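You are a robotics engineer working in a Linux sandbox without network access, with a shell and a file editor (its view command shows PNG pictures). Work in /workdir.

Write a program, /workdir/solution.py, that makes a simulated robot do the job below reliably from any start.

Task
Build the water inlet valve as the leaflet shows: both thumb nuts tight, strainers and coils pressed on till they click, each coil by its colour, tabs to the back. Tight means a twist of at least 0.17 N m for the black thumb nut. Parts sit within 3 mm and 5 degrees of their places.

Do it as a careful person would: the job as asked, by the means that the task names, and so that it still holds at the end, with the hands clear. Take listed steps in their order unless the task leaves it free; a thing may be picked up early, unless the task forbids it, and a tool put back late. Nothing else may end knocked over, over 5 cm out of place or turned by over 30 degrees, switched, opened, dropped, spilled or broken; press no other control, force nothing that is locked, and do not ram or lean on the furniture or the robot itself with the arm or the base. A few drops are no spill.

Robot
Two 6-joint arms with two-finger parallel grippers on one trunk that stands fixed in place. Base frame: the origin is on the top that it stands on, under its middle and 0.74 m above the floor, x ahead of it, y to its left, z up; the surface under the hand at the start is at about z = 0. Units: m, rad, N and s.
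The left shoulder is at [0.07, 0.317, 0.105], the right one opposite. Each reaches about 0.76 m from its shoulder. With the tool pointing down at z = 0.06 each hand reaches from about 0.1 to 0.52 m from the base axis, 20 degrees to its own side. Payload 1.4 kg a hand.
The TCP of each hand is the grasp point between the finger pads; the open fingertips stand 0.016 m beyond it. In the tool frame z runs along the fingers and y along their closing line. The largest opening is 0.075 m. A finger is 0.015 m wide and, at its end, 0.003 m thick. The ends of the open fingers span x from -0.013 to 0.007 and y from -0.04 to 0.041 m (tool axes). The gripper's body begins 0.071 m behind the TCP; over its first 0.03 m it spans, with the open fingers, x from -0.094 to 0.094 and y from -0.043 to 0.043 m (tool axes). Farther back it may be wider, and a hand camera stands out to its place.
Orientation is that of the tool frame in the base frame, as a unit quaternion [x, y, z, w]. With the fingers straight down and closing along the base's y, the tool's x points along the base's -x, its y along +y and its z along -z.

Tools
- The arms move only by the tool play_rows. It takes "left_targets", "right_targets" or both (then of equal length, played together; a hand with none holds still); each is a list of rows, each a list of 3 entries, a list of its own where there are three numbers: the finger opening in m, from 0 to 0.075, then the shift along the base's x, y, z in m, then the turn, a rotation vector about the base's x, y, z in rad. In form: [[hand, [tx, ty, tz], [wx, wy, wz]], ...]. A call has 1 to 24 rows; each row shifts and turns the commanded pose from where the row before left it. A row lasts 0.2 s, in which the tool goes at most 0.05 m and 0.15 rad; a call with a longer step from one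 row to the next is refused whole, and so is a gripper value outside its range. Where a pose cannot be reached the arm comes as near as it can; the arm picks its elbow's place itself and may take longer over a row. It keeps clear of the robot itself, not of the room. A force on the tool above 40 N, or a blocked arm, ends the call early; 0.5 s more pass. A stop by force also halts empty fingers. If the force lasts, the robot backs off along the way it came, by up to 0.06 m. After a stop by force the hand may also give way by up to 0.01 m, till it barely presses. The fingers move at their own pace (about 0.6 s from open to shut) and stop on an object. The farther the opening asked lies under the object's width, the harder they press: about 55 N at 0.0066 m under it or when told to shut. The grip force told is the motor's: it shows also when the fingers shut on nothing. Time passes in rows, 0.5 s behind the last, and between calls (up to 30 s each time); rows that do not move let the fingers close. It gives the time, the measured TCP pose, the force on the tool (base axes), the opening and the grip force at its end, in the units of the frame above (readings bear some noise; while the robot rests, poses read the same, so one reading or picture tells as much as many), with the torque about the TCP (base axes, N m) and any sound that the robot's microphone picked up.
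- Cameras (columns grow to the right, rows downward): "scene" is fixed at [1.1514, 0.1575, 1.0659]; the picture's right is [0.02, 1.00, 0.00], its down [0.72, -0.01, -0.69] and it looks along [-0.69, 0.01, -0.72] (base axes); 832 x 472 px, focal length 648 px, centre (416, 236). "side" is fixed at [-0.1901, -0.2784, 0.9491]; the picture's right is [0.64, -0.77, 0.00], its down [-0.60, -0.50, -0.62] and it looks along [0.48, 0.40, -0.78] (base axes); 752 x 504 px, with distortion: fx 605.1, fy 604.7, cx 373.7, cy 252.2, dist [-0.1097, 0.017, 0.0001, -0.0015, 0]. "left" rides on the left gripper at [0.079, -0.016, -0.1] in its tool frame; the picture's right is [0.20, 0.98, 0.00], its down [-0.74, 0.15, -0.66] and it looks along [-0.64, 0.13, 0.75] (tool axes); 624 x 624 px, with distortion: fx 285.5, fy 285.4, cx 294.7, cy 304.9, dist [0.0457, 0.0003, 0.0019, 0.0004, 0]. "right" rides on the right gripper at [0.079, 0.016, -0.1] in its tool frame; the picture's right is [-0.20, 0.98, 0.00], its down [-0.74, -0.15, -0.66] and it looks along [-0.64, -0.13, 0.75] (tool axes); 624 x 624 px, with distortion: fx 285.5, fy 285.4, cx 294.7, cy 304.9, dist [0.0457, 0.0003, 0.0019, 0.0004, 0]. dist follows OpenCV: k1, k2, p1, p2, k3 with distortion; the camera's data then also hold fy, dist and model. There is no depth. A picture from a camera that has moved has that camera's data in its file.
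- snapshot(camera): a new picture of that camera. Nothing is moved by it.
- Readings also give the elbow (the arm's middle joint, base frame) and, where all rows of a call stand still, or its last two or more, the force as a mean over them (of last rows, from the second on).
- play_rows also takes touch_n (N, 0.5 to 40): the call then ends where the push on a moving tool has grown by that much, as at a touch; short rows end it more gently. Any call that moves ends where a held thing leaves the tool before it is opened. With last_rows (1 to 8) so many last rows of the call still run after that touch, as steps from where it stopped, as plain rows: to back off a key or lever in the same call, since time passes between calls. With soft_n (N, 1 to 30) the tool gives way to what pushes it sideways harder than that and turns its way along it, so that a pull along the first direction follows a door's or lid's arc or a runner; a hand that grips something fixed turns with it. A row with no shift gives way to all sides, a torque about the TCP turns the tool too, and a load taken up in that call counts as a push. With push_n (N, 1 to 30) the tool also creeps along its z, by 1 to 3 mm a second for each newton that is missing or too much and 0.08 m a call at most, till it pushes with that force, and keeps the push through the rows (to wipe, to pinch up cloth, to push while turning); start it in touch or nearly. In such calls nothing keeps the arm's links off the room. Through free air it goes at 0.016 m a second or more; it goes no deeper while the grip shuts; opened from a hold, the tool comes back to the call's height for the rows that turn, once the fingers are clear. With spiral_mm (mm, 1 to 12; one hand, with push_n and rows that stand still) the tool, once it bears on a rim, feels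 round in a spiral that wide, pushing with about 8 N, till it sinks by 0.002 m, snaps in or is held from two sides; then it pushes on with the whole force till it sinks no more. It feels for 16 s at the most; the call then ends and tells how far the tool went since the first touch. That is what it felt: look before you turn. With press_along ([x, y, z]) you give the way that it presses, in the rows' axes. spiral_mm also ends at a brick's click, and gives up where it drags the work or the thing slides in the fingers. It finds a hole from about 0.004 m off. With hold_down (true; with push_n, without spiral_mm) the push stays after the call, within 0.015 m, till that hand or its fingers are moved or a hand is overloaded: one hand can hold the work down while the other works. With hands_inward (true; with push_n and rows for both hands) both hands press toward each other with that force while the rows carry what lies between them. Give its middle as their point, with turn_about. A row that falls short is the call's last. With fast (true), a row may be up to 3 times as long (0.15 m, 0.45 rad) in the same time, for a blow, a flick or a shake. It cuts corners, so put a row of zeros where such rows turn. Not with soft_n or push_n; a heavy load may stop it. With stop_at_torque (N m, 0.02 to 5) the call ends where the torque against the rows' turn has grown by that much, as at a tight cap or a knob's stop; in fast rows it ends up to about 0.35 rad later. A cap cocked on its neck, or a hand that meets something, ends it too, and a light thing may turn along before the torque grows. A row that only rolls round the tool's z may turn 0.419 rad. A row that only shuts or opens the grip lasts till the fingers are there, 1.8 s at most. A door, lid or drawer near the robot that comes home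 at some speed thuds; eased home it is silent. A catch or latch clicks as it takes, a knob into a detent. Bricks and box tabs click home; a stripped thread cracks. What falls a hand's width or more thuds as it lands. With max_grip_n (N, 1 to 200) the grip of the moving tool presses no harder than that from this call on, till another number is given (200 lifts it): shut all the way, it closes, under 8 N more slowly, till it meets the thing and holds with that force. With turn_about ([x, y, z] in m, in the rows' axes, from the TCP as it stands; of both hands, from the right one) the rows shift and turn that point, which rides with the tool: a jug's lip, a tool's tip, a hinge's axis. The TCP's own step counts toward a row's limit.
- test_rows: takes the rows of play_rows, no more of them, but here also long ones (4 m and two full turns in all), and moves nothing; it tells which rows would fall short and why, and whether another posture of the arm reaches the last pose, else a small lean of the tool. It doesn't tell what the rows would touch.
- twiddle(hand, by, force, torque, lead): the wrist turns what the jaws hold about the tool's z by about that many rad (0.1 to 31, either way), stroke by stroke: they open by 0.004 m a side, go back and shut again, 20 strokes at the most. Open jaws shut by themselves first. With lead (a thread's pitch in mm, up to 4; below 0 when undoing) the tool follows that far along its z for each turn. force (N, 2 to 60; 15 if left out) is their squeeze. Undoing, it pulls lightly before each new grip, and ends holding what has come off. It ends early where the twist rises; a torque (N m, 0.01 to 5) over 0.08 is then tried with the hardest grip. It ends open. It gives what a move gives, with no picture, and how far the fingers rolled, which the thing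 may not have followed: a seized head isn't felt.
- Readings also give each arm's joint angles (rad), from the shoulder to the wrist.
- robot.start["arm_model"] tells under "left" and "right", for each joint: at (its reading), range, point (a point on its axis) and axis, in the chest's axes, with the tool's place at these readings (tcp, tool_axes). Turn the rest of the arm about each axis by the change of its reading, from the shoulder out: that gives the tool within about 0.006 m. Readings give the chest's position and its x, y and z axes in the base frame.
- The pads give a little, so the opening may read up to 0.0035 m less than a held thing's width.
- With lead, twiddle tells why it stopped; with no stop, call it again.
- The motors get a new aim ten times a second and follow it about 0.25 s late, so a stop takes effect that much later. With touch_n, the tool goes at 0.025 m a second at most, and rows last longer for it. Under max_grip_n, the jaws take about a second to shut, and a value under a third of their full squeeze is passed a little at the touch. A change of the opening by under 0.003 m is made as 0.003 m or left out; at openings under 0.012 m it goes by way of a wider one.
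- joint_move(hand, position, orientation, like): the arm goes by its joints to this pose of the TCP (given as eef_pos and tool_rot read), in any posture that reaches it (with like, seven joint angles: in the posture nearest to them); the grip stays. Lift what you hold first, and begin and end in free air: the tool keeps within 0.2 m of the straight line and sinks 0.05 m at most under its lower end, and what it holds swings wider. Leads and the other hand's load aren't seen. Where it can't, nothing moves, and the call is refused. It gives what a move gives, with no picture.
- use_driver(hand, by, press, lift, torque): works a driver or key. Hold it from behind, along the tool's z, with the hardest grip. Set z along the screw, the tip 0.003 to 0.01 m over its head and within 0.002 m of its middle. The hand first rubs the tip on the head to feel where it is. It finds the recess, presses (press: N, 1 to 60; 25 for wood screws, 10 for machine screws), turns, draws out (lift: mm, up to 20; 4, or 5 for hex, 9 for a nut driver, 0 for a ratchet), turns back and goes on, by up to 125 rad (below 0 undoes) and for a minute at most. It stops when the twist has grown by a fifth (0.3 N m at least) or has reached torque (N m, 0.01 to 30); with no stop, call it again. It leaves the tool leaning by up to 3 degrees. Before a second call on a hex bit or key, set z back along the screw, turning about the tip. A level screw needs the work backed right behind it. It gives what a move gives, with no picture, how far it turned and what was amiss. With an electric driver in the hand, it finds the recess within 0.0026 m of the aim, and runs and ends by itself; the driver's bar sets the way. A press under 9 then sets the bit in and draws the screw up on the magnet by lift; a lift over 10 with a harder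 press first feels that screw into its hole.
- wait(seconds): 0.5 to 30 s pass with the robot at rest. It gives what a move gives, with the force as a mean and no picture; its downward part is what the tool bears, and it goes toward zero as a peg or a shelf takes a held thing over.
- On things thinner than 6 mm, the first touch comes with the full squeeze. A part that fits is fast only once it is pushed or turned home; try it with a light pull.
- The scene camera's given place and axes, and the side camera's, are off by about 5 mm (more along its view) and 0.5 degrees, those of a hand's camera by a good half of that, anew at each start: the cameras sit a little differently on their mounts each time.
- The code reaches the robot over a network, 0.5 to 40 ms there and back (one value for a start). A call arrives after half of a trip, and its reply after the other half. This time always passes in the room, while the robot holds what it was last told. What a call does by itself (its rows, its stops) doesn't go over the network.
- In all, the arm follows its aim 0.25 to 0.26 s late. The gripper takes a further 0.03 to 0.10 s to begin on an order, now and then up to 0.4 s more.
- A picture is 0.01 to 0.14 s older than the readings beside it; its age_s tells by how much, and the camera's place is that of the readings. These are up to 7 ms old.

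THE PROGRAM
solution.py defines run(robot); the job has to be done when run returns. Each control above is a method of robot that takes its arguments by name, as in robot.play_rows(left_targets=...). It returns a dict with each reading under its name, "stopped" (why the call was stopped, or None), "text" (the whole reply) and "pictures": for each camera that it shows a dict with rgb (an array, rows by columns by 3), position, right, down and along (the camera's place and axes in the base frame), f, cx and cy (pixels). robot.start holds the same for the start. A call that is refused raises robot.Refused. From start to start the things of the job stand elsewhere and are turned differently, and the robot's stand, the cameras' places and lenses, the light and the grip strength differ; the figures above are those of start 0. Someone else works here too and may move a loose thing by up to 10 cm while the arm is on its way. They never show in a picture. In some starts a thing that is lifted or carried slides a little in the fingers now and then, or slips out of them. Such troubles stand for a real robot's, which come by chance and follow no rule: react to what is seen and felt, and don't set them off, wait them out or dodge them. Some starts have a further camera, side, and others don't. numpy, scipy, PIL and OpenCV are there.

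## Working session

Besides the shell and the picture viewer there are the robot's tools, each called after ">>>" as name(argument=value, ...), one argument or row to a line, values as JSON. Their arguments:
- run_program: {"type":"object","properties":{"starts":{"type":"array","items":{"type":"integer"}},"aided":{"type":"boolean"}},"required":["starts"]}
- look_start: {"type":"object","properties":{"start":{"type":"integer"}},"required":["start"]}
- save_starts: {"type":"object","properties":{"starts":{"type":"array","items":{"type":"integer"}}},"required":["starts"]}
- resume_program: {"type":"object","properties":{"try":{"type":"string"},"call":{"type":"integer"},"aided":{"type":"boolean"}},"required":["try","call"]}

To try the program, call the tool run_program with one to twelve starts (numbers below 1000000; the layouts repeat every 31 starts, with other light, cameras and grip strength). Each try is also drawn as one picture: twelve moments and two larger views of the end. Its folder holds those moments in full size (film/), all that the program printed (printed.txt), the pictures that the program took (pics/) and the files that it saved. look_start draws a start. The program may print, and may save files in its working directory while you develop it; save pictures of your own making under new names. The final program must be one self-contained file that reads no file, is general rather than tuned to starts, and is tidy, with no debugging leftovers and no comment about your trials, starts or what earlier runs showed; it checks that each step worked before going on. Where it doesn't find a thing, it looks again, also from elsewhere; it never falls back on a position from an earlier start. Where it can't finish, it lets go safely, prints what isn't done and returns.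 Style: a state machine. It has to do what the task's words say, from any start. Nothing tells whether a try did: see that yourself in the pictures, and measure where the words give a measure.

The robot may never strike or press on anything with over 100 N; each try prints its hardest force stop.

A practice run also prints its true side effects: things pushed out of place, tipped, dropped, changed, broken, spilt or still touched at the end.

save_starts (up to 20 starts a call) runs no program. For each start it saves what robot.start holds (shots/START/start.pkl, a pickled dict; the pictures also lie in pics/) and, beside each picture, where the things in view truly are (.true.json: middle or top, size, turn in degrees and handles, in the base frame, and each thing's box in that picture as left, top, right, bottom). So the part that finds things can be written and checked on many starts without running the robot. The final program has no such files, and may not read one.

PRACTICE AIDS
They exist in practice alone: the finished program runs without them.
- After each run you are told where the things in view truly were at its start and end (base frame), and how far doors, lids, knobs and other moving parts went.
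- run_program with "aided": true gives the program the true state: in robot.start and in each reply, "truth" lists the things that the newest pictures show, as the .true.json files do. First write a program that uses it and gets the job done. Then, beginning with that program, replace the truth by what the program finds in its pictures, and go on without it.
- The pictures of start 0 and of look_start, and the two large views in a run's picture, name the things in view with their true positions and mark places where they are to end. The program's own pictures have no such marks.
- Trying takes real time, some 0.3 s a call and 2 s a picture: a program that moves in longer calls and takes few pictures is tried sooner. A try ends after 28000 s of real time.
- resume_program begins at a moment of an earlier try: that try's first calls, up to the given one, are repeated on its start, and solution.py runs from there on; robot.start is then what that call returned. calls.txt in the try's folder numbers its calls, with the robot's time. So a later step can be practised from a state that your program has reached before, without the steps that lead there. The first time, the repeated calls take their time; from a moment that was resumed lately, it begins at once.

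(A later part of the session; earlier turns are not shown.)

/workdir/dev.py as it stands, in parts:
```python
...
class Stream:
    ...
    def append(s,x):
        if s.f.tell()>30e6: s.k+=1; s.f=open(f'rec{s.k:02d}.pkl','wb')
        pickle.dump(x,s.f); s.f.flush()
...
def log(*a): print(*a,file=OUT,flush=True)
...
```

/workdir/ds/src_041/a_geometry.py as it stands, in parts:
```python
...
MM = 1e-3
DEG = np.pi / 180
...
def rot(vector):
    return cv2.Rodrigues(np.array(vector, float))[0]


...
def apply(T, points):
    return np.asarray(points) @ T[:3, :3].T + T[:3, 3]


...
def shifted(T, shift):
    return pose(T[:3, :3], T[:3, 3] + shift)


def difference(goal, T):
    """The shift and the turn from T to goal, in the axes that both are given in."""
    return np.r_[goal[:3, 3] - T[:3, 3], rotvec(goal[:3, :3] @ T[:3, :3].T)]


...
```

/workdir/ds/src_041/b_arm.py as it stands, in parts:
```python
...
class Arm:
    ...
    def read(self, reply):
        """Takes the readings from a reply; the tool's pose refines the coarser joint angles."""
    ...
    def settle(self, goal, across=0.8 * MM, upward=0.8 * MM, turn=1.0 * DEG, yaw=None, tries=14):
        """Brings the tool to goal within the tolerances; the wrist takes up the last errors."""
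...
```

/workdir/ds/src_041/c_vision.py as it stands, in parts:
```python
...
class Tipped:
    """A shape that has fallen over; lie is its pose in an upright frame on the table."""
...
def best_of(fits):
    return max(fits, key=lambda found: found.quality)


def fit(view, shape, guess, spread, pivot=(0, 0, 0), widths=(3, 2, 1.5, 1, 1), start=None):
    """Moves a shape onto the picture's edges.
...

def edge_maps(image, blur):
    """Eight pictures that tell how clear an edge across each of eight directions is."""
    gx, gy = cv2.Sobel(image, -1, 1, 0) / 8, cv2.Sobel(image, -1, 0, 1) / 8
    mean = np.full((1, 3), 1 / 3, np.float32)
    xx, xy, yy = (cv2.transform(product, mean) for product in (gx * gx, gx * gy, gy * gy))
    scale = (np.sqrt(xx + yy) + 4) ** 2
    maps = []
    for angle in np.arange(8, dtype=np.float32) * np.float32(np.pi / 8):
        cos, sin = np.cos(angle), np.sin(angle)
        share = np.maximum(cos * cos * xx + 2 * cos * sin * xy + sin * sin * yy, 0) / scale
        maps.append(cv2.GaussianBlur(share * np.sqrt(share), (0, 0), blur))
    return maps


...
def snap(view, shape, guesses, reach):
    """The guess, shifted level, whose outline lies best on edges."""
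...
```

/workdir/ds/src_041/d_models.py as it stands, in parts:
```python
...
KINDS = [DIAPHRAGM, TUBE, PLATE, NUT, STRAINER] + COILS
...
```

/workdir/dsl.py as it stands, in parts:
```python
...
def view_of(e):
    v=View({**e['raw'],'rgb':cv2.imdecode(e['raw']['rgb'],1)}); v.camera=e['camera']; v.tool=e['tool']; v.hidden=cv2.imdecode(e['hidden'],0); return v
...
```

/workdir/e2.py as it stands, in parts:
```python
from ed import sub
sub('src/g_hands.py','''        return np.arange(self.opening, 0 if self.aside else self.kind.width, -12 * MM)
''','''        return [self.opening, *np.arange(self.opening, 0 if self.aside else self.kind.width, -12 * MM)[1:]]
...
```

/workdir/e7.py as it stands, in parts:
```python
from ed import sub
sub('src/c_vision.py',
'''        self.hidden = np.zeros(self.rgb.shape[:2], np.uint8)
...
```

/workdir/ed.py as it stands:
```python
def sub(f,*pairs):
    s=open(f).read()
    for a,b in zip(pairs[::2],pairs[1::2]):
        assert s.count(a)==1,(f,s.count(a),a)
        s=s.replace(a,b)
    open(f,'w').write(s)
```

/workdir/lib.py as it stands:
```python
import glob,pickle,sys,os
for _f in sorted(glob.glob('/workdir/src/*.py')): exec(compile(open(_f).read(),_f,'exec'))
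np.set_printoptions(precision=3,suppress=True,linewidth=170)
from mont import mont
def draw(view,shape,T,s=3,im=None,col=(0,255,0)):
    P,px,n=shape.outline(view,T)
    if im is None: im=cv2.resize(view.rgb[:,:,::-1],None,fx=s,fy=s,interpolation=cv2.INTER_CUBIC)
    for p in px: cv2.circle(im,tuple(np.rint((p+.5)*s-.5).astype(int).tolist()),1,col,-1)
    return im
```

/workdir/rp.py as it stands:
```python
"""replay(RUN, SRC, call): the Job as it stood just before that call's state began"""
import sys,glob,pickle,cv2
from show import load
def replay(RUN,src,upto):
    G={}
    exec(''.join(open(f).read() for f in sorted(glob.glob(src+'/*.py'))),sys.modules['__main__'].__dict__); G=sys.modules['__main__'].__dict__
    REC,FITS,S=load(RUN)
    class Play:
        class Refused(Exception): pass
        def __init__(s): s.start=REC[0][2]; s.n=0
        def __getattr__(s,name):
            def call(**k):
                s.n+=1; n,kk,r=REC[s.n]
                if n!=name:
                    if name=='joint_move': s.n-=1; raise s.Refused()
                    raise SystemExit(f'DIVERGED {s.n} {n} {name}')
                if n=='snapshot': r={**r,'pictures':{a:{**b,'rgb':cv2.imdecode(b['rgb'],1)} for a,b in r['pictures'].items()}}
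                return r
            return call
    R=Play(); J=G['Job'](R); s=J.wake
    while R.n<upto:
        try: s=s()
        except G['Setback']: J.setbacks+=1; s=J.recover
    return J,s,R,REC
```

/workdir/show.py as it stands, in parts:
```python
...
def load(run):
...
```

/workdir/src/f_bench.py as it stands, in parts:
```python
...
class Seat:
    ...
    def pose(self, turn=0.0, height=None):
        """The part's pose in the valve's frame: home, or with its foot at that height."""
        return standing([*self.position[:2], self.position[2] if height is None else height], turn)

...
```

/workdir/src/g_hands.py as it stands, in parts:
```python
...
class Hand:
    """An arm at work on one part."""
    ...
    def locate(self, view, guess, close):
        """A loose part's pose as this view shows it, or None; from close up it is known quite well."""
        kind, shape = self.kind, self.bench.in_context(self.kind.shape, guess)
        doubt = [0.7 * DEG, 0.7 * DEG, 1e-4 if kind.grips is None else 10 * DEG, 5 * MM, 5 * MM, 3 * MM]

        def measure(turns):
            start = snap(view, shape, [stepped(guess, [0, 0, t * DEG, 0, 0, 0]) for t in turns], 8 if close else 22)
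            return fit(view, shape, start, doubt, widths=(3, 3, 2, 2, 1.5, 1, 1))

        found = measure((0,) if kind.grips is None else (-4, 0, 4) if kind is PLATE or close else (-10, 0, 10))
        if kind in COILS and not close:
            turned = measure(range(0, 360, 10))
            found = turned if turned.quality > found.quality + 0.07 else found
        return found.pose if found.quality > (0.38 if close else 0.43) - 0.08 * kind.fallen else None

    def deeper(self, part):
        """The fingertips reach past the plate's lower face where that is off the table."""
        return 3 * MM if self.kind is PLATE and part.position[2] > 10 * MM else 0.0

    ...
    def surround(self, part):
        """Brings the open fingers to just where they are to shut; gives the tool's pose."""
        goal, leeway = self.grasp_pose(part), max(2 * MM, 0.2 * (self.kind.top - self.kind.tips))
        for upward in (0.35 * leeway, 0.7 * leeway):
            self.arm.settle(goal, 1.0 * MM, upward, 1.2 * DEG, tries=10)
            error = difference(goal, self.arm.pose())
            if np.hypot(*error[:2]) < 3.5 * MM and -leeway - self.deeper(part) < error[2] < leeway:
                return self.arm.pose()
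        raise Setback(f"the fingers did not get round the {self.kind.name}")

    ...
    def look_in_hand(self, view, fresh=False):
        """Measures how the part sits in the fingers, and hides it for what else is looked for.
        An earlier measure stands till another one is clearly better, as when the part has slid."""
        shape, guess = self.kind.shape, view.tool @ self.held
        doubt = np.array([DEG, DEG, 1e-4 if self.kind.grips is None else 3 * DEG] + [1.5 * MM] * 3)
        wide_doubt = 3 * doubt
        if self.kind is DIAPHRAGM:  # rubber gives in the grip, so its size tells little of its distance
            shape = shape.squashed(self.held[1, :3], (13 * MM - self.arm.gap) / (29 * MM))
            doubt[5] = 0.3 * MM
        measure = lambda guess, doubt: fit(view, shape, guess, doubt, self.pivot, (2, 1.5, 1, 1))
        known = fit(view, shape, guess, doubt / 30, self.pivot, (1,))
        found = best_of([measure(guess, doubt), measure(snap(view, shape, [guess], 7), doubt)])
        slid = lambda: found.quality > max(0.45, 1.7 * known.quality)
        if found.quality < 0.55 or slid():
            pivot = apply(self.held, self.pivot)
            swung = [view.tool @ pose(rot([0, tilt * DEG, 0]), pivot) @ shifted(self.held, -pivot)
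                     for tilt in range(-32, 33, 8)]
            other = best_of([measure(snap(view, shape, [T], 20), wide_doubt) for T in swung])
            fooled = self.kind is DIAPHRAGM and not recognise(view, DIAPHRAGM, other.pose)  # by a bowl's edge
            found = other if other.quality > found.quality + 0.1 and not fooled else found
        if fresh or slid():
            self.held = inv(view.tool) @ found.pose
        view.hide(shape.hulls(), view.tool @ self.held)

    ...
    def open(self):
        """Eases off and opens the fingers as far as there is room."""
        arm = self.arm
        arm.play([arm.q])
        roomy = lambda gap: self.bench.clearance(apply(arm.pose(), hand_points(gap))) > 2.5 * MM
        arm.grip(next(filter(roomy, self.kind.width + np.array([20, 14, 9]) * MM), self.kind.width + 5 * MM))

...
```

View /workdir/v/s.png

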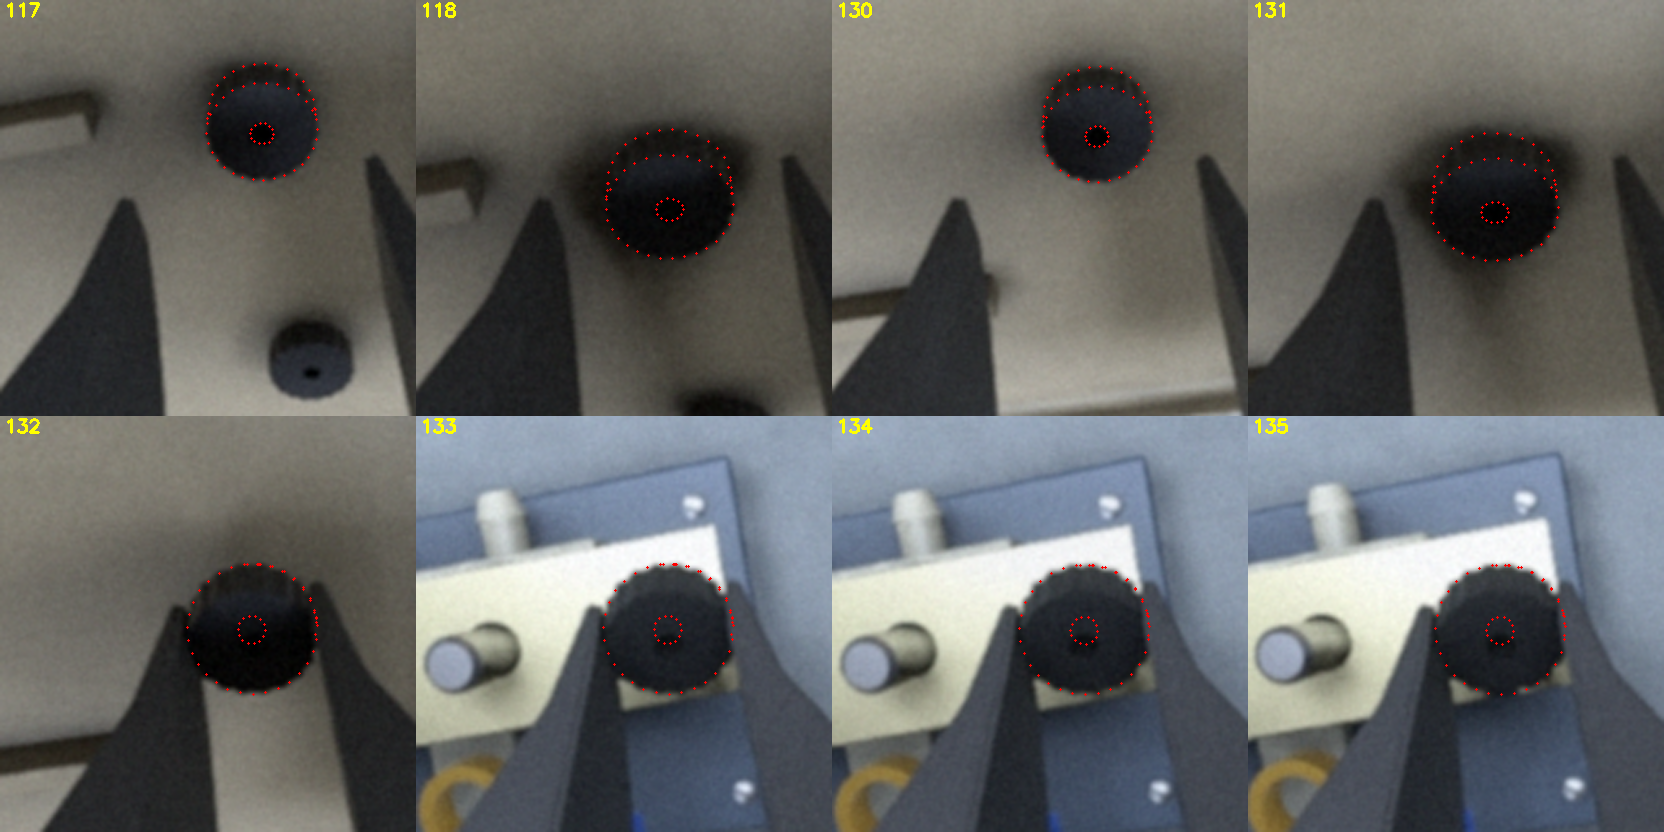

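```bash
cd /workdir && cat > t113.py <<'EOF'
import glob,re,numpy as np
gone=[];okq={}
for f in sorted(glob.glob('runs/0[2-9]*/log.txt')):
    if int(f[5:8])<26: continue
    L=open(f,errors='ignore').read().split('\n'); fits=[]
    for l in L:
        if l.startswith('====='): fits=[]
        m=re.match(r'\s+fit#(\d+) (.*) q=(\S+) n=(\d+).*moved \[(.*?)\]',l)
        if m: fits.append((int(m[1]),m[2],float(m[3]),round(float(np.linalg.norm([float(x) for x in m[5].split()])),1)))
        if 'no longer' in l and fits: gone.append((f[5:17],len({x[0] for x in fits}),fits[-1]))
        if l.startswith(' TAKEN') and fits: okq.setdefault(fits[-1][1],[]).append(fits[-1][2])
        m=re.match(r' (HELD|SLID) (\d+) .* by \[(.*?)\] \[(.*?)\]',l)
        if m:
            r=np.array(m[4].split(),float)
            if np.linalg.norm(r)>7 or m[1]=='SLID': print(f[5:17],cur,l[:110])
        if l.startswith('====='): cur=l[6:18]
for g in sorted(gone,key=lambda g:(g[1],g[2][2])): print(g) if g[1]==2 or g[2][2]>.25 else 0
print(len(gone))
for k,v in okq.items(): print(k,len(v),np.sort(v)[:8])
EOF
python t113.py
```

```text
028_start29/ clamp plate   SLID 81 [ 0.38 -0.21 16.04] by [-0.02  0.04  2.9 ] [-0.08 -0.79  0.05]
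030_start1/l diaphragm at  SLID 53 [ 0.05  0.55 22.2 ] by [-1.15  0.33 -0.11] [ 0.17  0.53 -0.  ]
030_start3/l white coil a  SLID 191 [ 7.86 -4.51 28.17] by [ 0.96 -0.31  2.25] [0.75 0.14 0.04]
030_start3/l white coil a  SLID 216 [ 5.76 -0.11 20.02] by [ 1.21 -0.25 -0.84] [ 2.92 -0.46  4.75]
031_start21/ red coil at   HELD 199 [-9.17  0.15 29.83] by [-8.13  0.18  1.56] [ -0.2  -18.96   0.81]
034_start1/l diaphragm at  SLID 53 [-0.02  0.51 21.91] by [-1.25  0.31 -0.08] [ 0.16  0.51 -0.  ]
034_start2/l clamp plate   HELD 128 [ 1.    0.37 16.68] by [0.17 0.17 0.03] [-7.72  2.63 -0.08]
034_start2/l clamp plate   HELD 147 [-0.14  0.3  16.3 ] by [ 0.35  0.2  -0.32] [-7.73  2.25  0.07]
034_start2/l clamp plate   SLID 187 [-3.44  0.18 19.49] by [0.48 0.13 1.74] [-1.27 14.05 -0.79]
035_start133 clamp plate   SLID 106 [ 1.09  0.02 14.99] by [-0.04 -0.06  2.26] [-0.52 -0.93  0.01]
035_start40/ guide tube a  SLID 109 [ 0.98 -0.02 39.14] by [-1.24 -0.45  0.99] [ 0.54 -1.26  0.03]
036_start311 clamp plate   SLID 96 [ 0.02  0.15 18.57] by [-0.08 -0.29  1.8 ] [ 0.37  0.01 -0.24]
036_start314 clamp plate   SLID 73 [-0.13 -0.27 16.27] by [0.1  0.02 3.79] [-0.33  0.18  0.24]
038_start348 red coil at   SLID 146 [-1.68  0.47 32.02] by [-0.64  0.12  1.64] [-0.07 -2.46 -0.65]
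038_start348 blue coil at  SLID 164 [-1.58  0.4  30.26] by [-1.23  0.1   0.07] [-0.03 -3.63 -1.87]
041_start396 clamp plate   SLID 79 [ 0.55 -0.35 14.61] by [-0.08  0.1   2.17] [-0.25 -0.72  0.05]
041_start396 clamp plate   SLID 83 [-0.11  0.21 18.82] by [ 0.06 -0.23  1.98] [ 0.02  0.35 -0.26]
041_start399 thumb nut at  HELD 132 [-4.5   0.04 19.92] by [-5.04  0.1  -0.6 ] [  0.91 -32.64   0.25]
('031_start9/l', 1, (44, 'fallen', 0.29, 5.3))
('031_start21/', 1, (166, 'red coil', 0.3, 3.3))
('030_start21/', 1, (232, 'fallen', 0.32, 2.8))
('027_start28/', 2, (60, 'fallen', 0.29, 1.0))
('035_start102', 2, (128, 'thumb nut', 0.35, 0.2))
('027_start28/', 2, (65, 'fallen', 0.36, 1.2))
('041_start399', 2, (118, 'thumb nut', 0.37, 0.7))
39
red coil 116 [0.64 0.7  0.7  0.7  0.72 0.72 0.72 0.73]
thumb nut 143 [0.4  0.4  0.42 0.43 0.45 0.46 0.46 0.46]
diaphragm 287 [0.53 0.54 0.56 0.59 0.62 0.65 0.65 0.66]
guide tube 290 [0.5  0.53 0.56 0.56 0.57 0.57 0.58 0.58]
strainer 140 [0.55 0.57 0.58 0.59 0.6  0.6  0.6  0.61]
fallen 60 [0.38 0.39 0.45 0.5  0.54 0.55 0.56 0.57]
white coil 100 [0.58 0.6  0.6  0.6  0.61 0.62 0.63 0.64]
blue coil 57 [0.58 0.68 0.72 0.75 0.75 0.76 0.77 0.77]
clamp plate 176 [0.72 0.73 0.75 0.75 0.75 0.75 0.76 0.77]
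other 1 [0.87]
```

```bash
cd /workdir && cat > t114.py <<'EOF'
"""dump all look_in_hand inputs of a run"""
import sys,pickle,glob,cv2
import rp
RUN=sys.argv[1]; out=[]
src='ds/src_'+RUN[:3]
J,s,R,REC=rp.replay(RUN,src,0)
_l=Hand.look_in_hand
def look(h,view,fresh=False):
    n=sum(r[0]=='snapshot' for r in REC[:R.n+1])
    if not h.kind.fallen: out.append(dict(run=RUN,pic=n,raw=REC[R.n][2]['pictures'][h.arm.side],camera=view.camera,tool=view.tool,hidden=cv2.imencode('.png',view.hidden)[1],held=h.held,kind=h.kind.name,gap=h.arm.gap,fresh=fresh))
    _l(h,view,fresh)
Hand.look_in_hand=look
try:
    while s is not None and R.n<len(REC)-1:
        try: s=s()
        except Setback: J.setbacks+=1; s=J.recover
except (SystemExit,IndexError) as e: print(e)
pickle.dump(out,open(f'runs/{RUN}/held.pkl','wb')); print(RUN,len(out))
EOF
(timeout 560 python t114.py 041_start399; timeout 300 python t114.py 035_start102) & (timeout 560 python t114.py 031_start21; timeout 300 python t114.py 034_start2); wait
```

```text
DIVERGED 467 test_rows play_rows
031_start21 34
DIVERGED 537 joint_move play_rows
034_start2 37
041_start399 91
035_start102 89
```

```bash
cd /workdir && cat > t115.py <<'EOF'
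exec(open('/workdir/dsl.py').read())
K={k.name:k for k in KINDS}
def matched(view,shape,T):
    f=fit(view,Tipped(shape,np.eye(4)),T,[1e-5]*6,widths=(1,)); return f.count,round(f.quality,2),round(f.count*f.quality,1)
for f in sorted(glob.glob('runs/*/held.pkl')):
  for e in pickle.load(open(f,'rb')):
    if e['kind']!='thumb nut' : continue
    view=view_of(e); kind=K[e['kind']]; held=e['held']
    h=Hand.__new__(Hand); h.kind=kind; self=h; self.held=held
    shape, guess = self.kind.shape, view.tool @ self.held
    doubt = np.array([DEG, DEG, 1e-4 if self.kind.grips is None else 3 * DEG] + [1.5 * MM] * 3)
    measure = lambda guess, doubt: fit(view, shape, guess, doubt, self.pivot, (2, 1.5, 1, 1))
    found = best_of([measure(guess, doubt), measure(snap(view, shape, [guess], 7), doubt)])
    if found.quality>.6 and not e['fresh']: continue
    pivot = apply(self.held, self.pivot)
    swung = [view.tool @ pose(rot([0, tilt * DEG, 0]), pivot) @ shifted(self.held, -pivot) for tilt in range(-32, 33, 8)]
    other = best_of([measure(snap(view, shape, [T], 20), 3*doubt) for T in swung])
    print(e['run'],e['pic'],e['fresh'],round(found.quality,2),matched(view,shape,found.pose),'|',round(other.quality,2),matched(view,shape,other.pose),(difference(other.pose,guess)[3:]/DEG).round())
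EOF
python t115.py
```

```text
035_start102 121 True 0.74 (41, 0.73, 30.1) | 0.74 (41, 0.74, 30.2) [ 1.  0. -0.]
035_start102 133 True 0.8 (41, 0.8, 32.8) | 0.79 (42, 0.79, 33.3) [ 0.  0. -0.]
041_start399 123 True 0.77 (39, 0.76, 29.8) | 0.79 (37, 0.79, 29.2) [ 0. -0. -0.]
041_start399 132 True 0.5 (37, 0.54, 19.8) | 0.63 (31, 0.61, 19.0) [-33.   1.   0.]
041_start399 134 True 0.59 (31, 0.57, 17.6) | 0.71 (37, 0.74, 27.4) [-29. -14.   1.]
041_start399 135 False 0.56 (30, 0.52, 15.5) | 0.6 (38, 0.62, 23.5) [-28. -14.   1.]
041_start399 136 True 0.58 (31, 0.52, 16.2) | 0.65 (37, 0.66, 24.4) [-29. -14.   1.]
041_start399 140 True 0.75 (39, 0.75, 29.2) | 0.75 (39, 0.75, 29.2) [ 1.  1. -0.]
```

```bash
cd /workdir && python - <<'EOF'
from ed import sub
sub('src/c_vision.py','''def edge_maps(image, blur):''','''def matches(view, shape, T):
    """How many points of the outline lie on edges; where two circles coincide, they count once."""
    found = fit(view, Tipped(shape, np.eye(4)), T, [1e-5] * 6, widths=(1,))
    return found.count * found.quality


def edge_maps(image, blur):''')
sub('src/g_hands.py','''            found = other if other.quality > found.quality + 0.1 and not fooled else found
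''','''            if (other.quality > found.quality + 0.1 and not fooled
                    and matches(view, shape, other.pose) > 1.1 * matches(view, shape, found.pose)):
                found = other
''','(0.38 if close else 0.43)','(0.3 if close else 0.43)')
EOF
sed -n '/===== diaphragm at -46 mm call 129/,/SETBACK/p' runs/041_start389/log.txt | cut -c1-700 | grep -a stopped; python - <<'EOF'
from show import load
REC,F,S=load('041_start389')
for i in range(134,156):
    n,k,r=REC[i]
    if n=='play_rows': print(i,k['right_targets'][0][0],r['right_eef_pos'],r['right_finger_gap'],r['right_wrist_force'],r['stopped'])
    else: print(i,n,[(t['centre']) for t in r.get('truth',[]) if t['name']=='diaphragm'])
EOF
python show.py 041_start389 30,31,32 1.6 130,130,480,480
```

```text
   [147 t=237.1] play_rows {} stopped in row 1 (right hand): the held thing left the tool; the commanded pose is now the measured one ['stopped in row 1 (right hand): the held thing left the tool; the commanded pose is now the measured one']
134 0.0325 [0.2094, 0.1378, 0.053] 0.0325 [1.1, 4.7, 0.8] None
135 0.0325 [0.2094, 0.1373, 0.0381] 0.0325 [-0.4, -2.3, -0.2] None
136 snapshot [[0.172, 0.261, 0.011], [0.17, 0.191, 0.011], [0.206, 0.14, 0.011]]
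137 0.0325 [0.2074, 0.1384, 0.0342] 0.0325 [-1.0, -1.1, 0.6] None
138 0.0325 [0.2081, 0.1403, 0.0348] 0.0325 [0.9, -0.3, 0.1] None
139 0.0325 [0.2077, 0.1377, 0.0347] 0.0325 [-0.6, -4.9, -0.3] None
140 0.0325 [0.2086, 0.1415, 0.0348] 0.0325 [0.3, 1.0, -0.5] None
141 0.0325 [0.2087, 0.1398, 0.0348] 0.0325 [-0.1, 0.3, 0.3] None
142 0.0325 [0.2085, 0.1389, 0.0302] 0.0325 [0.2, -0.5, -0.5] None
143 0.0325 [0.2087, 0.1391, 0.0304] 0.0325 [1.8, 4.8, -0.3] None
144 0.0325 [0.2083, 0.1378, 0.0303] 0.0325 [1.2, 2.9, -0.5] None
145 0.0325 [0.2082, 0.1385, 0.0311] 0.0325 [-0.5, 0.3, 0.0] None
146 0.0325 [0.208, 0.1386, 0.0312] 0.0325 [0.4, 2.6, -0.6] None
147 0.0 [0.209, 0.1392, 0.0346] 0.0 [0.3, 0.1, -0.1] stopped in row 1 (right hand): the held thing left the tool; the commanded pose is now the measured one
148 0.0325 [0.2095, 0.139, 0.0346] 0.0318 [0.0, -0.9, 0.3] None
149 0.0325 [0.2083, 0.1364, 0.028] 0.0318 [0.1, -4.1, -0.9] None
150 0.0325 [0.208, 0.1365, 0.0279] 0.0318 [-0.4, -2.7, -0.4] None
151 0.0325 [0.2089, 0.1403, 0.0318] 0.0318 [0.7, 1.4, 1.0] None
152 0.0325 [0.2086, 0.1391, 0.0303] 0.0318 [0.9, 2.8, 0.8] None
153 0.0 [0.2087, 0.139, 0.0303] 0.0 [0.2, -1.3, -0.5] None
154 0.0325 [0.2086, 0.139, 0.0303] 0.0318 [-0.1, -1.1, -0.5] None
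155 0.0325 [0.2086, 0.139, 0.0303] 0.0318 [-0.3, -0.8, -0.5] None
```

View /workdir/v/s.png

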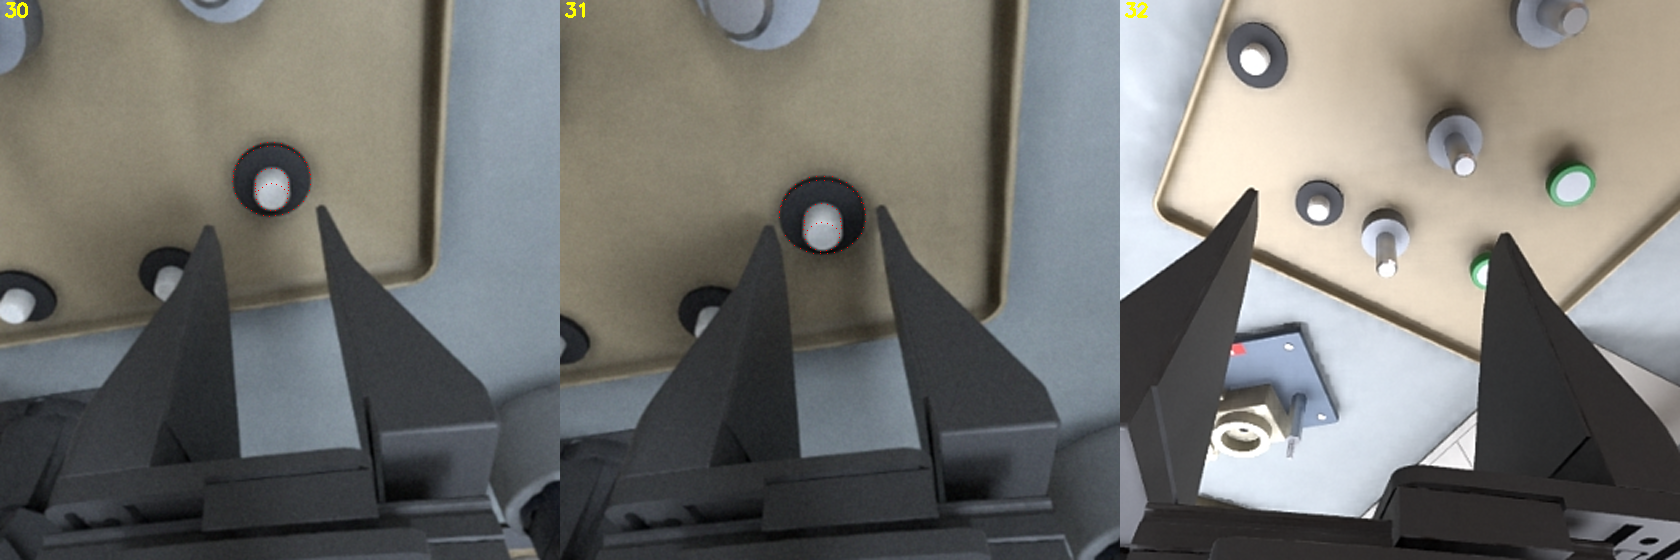

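```bash
cd /workdir && python - <<'EOF'
from ed import sub
sub('src/g_hands.py','''        for upward in (0.35 * leeway, 0.7 * leeway):
            self.arm.settle(goal, 1.0 * MM, upward, 1.2 * DEG, tries=10)
            error = difference(goal, self.arm.pose())
            if np.hypot(*error[:2]) < 3.5 * MM and -leeway - self.deeper(part) < error[2] < leeway:
''','''        for wanted, allowed in np.array([[0.35, 0.6], [0.6, 1.0]]) * leeway:
            self.arm.settle(goal, 1.0 * MM, wanted, 1.2 * DEG, tries=10)
            error = difference(goal, self.arm.pose())
            if np.hypot(*error[:2]) < 3.5 * MM and -allowed - self.deeper(part) < error[2] < allowed:
''')
EOF
cp -r src ds/src_042; ./mk.sh; python smoke.py 028_start52 130 2>&1 | tail -2
```

```text
smoke ok
```

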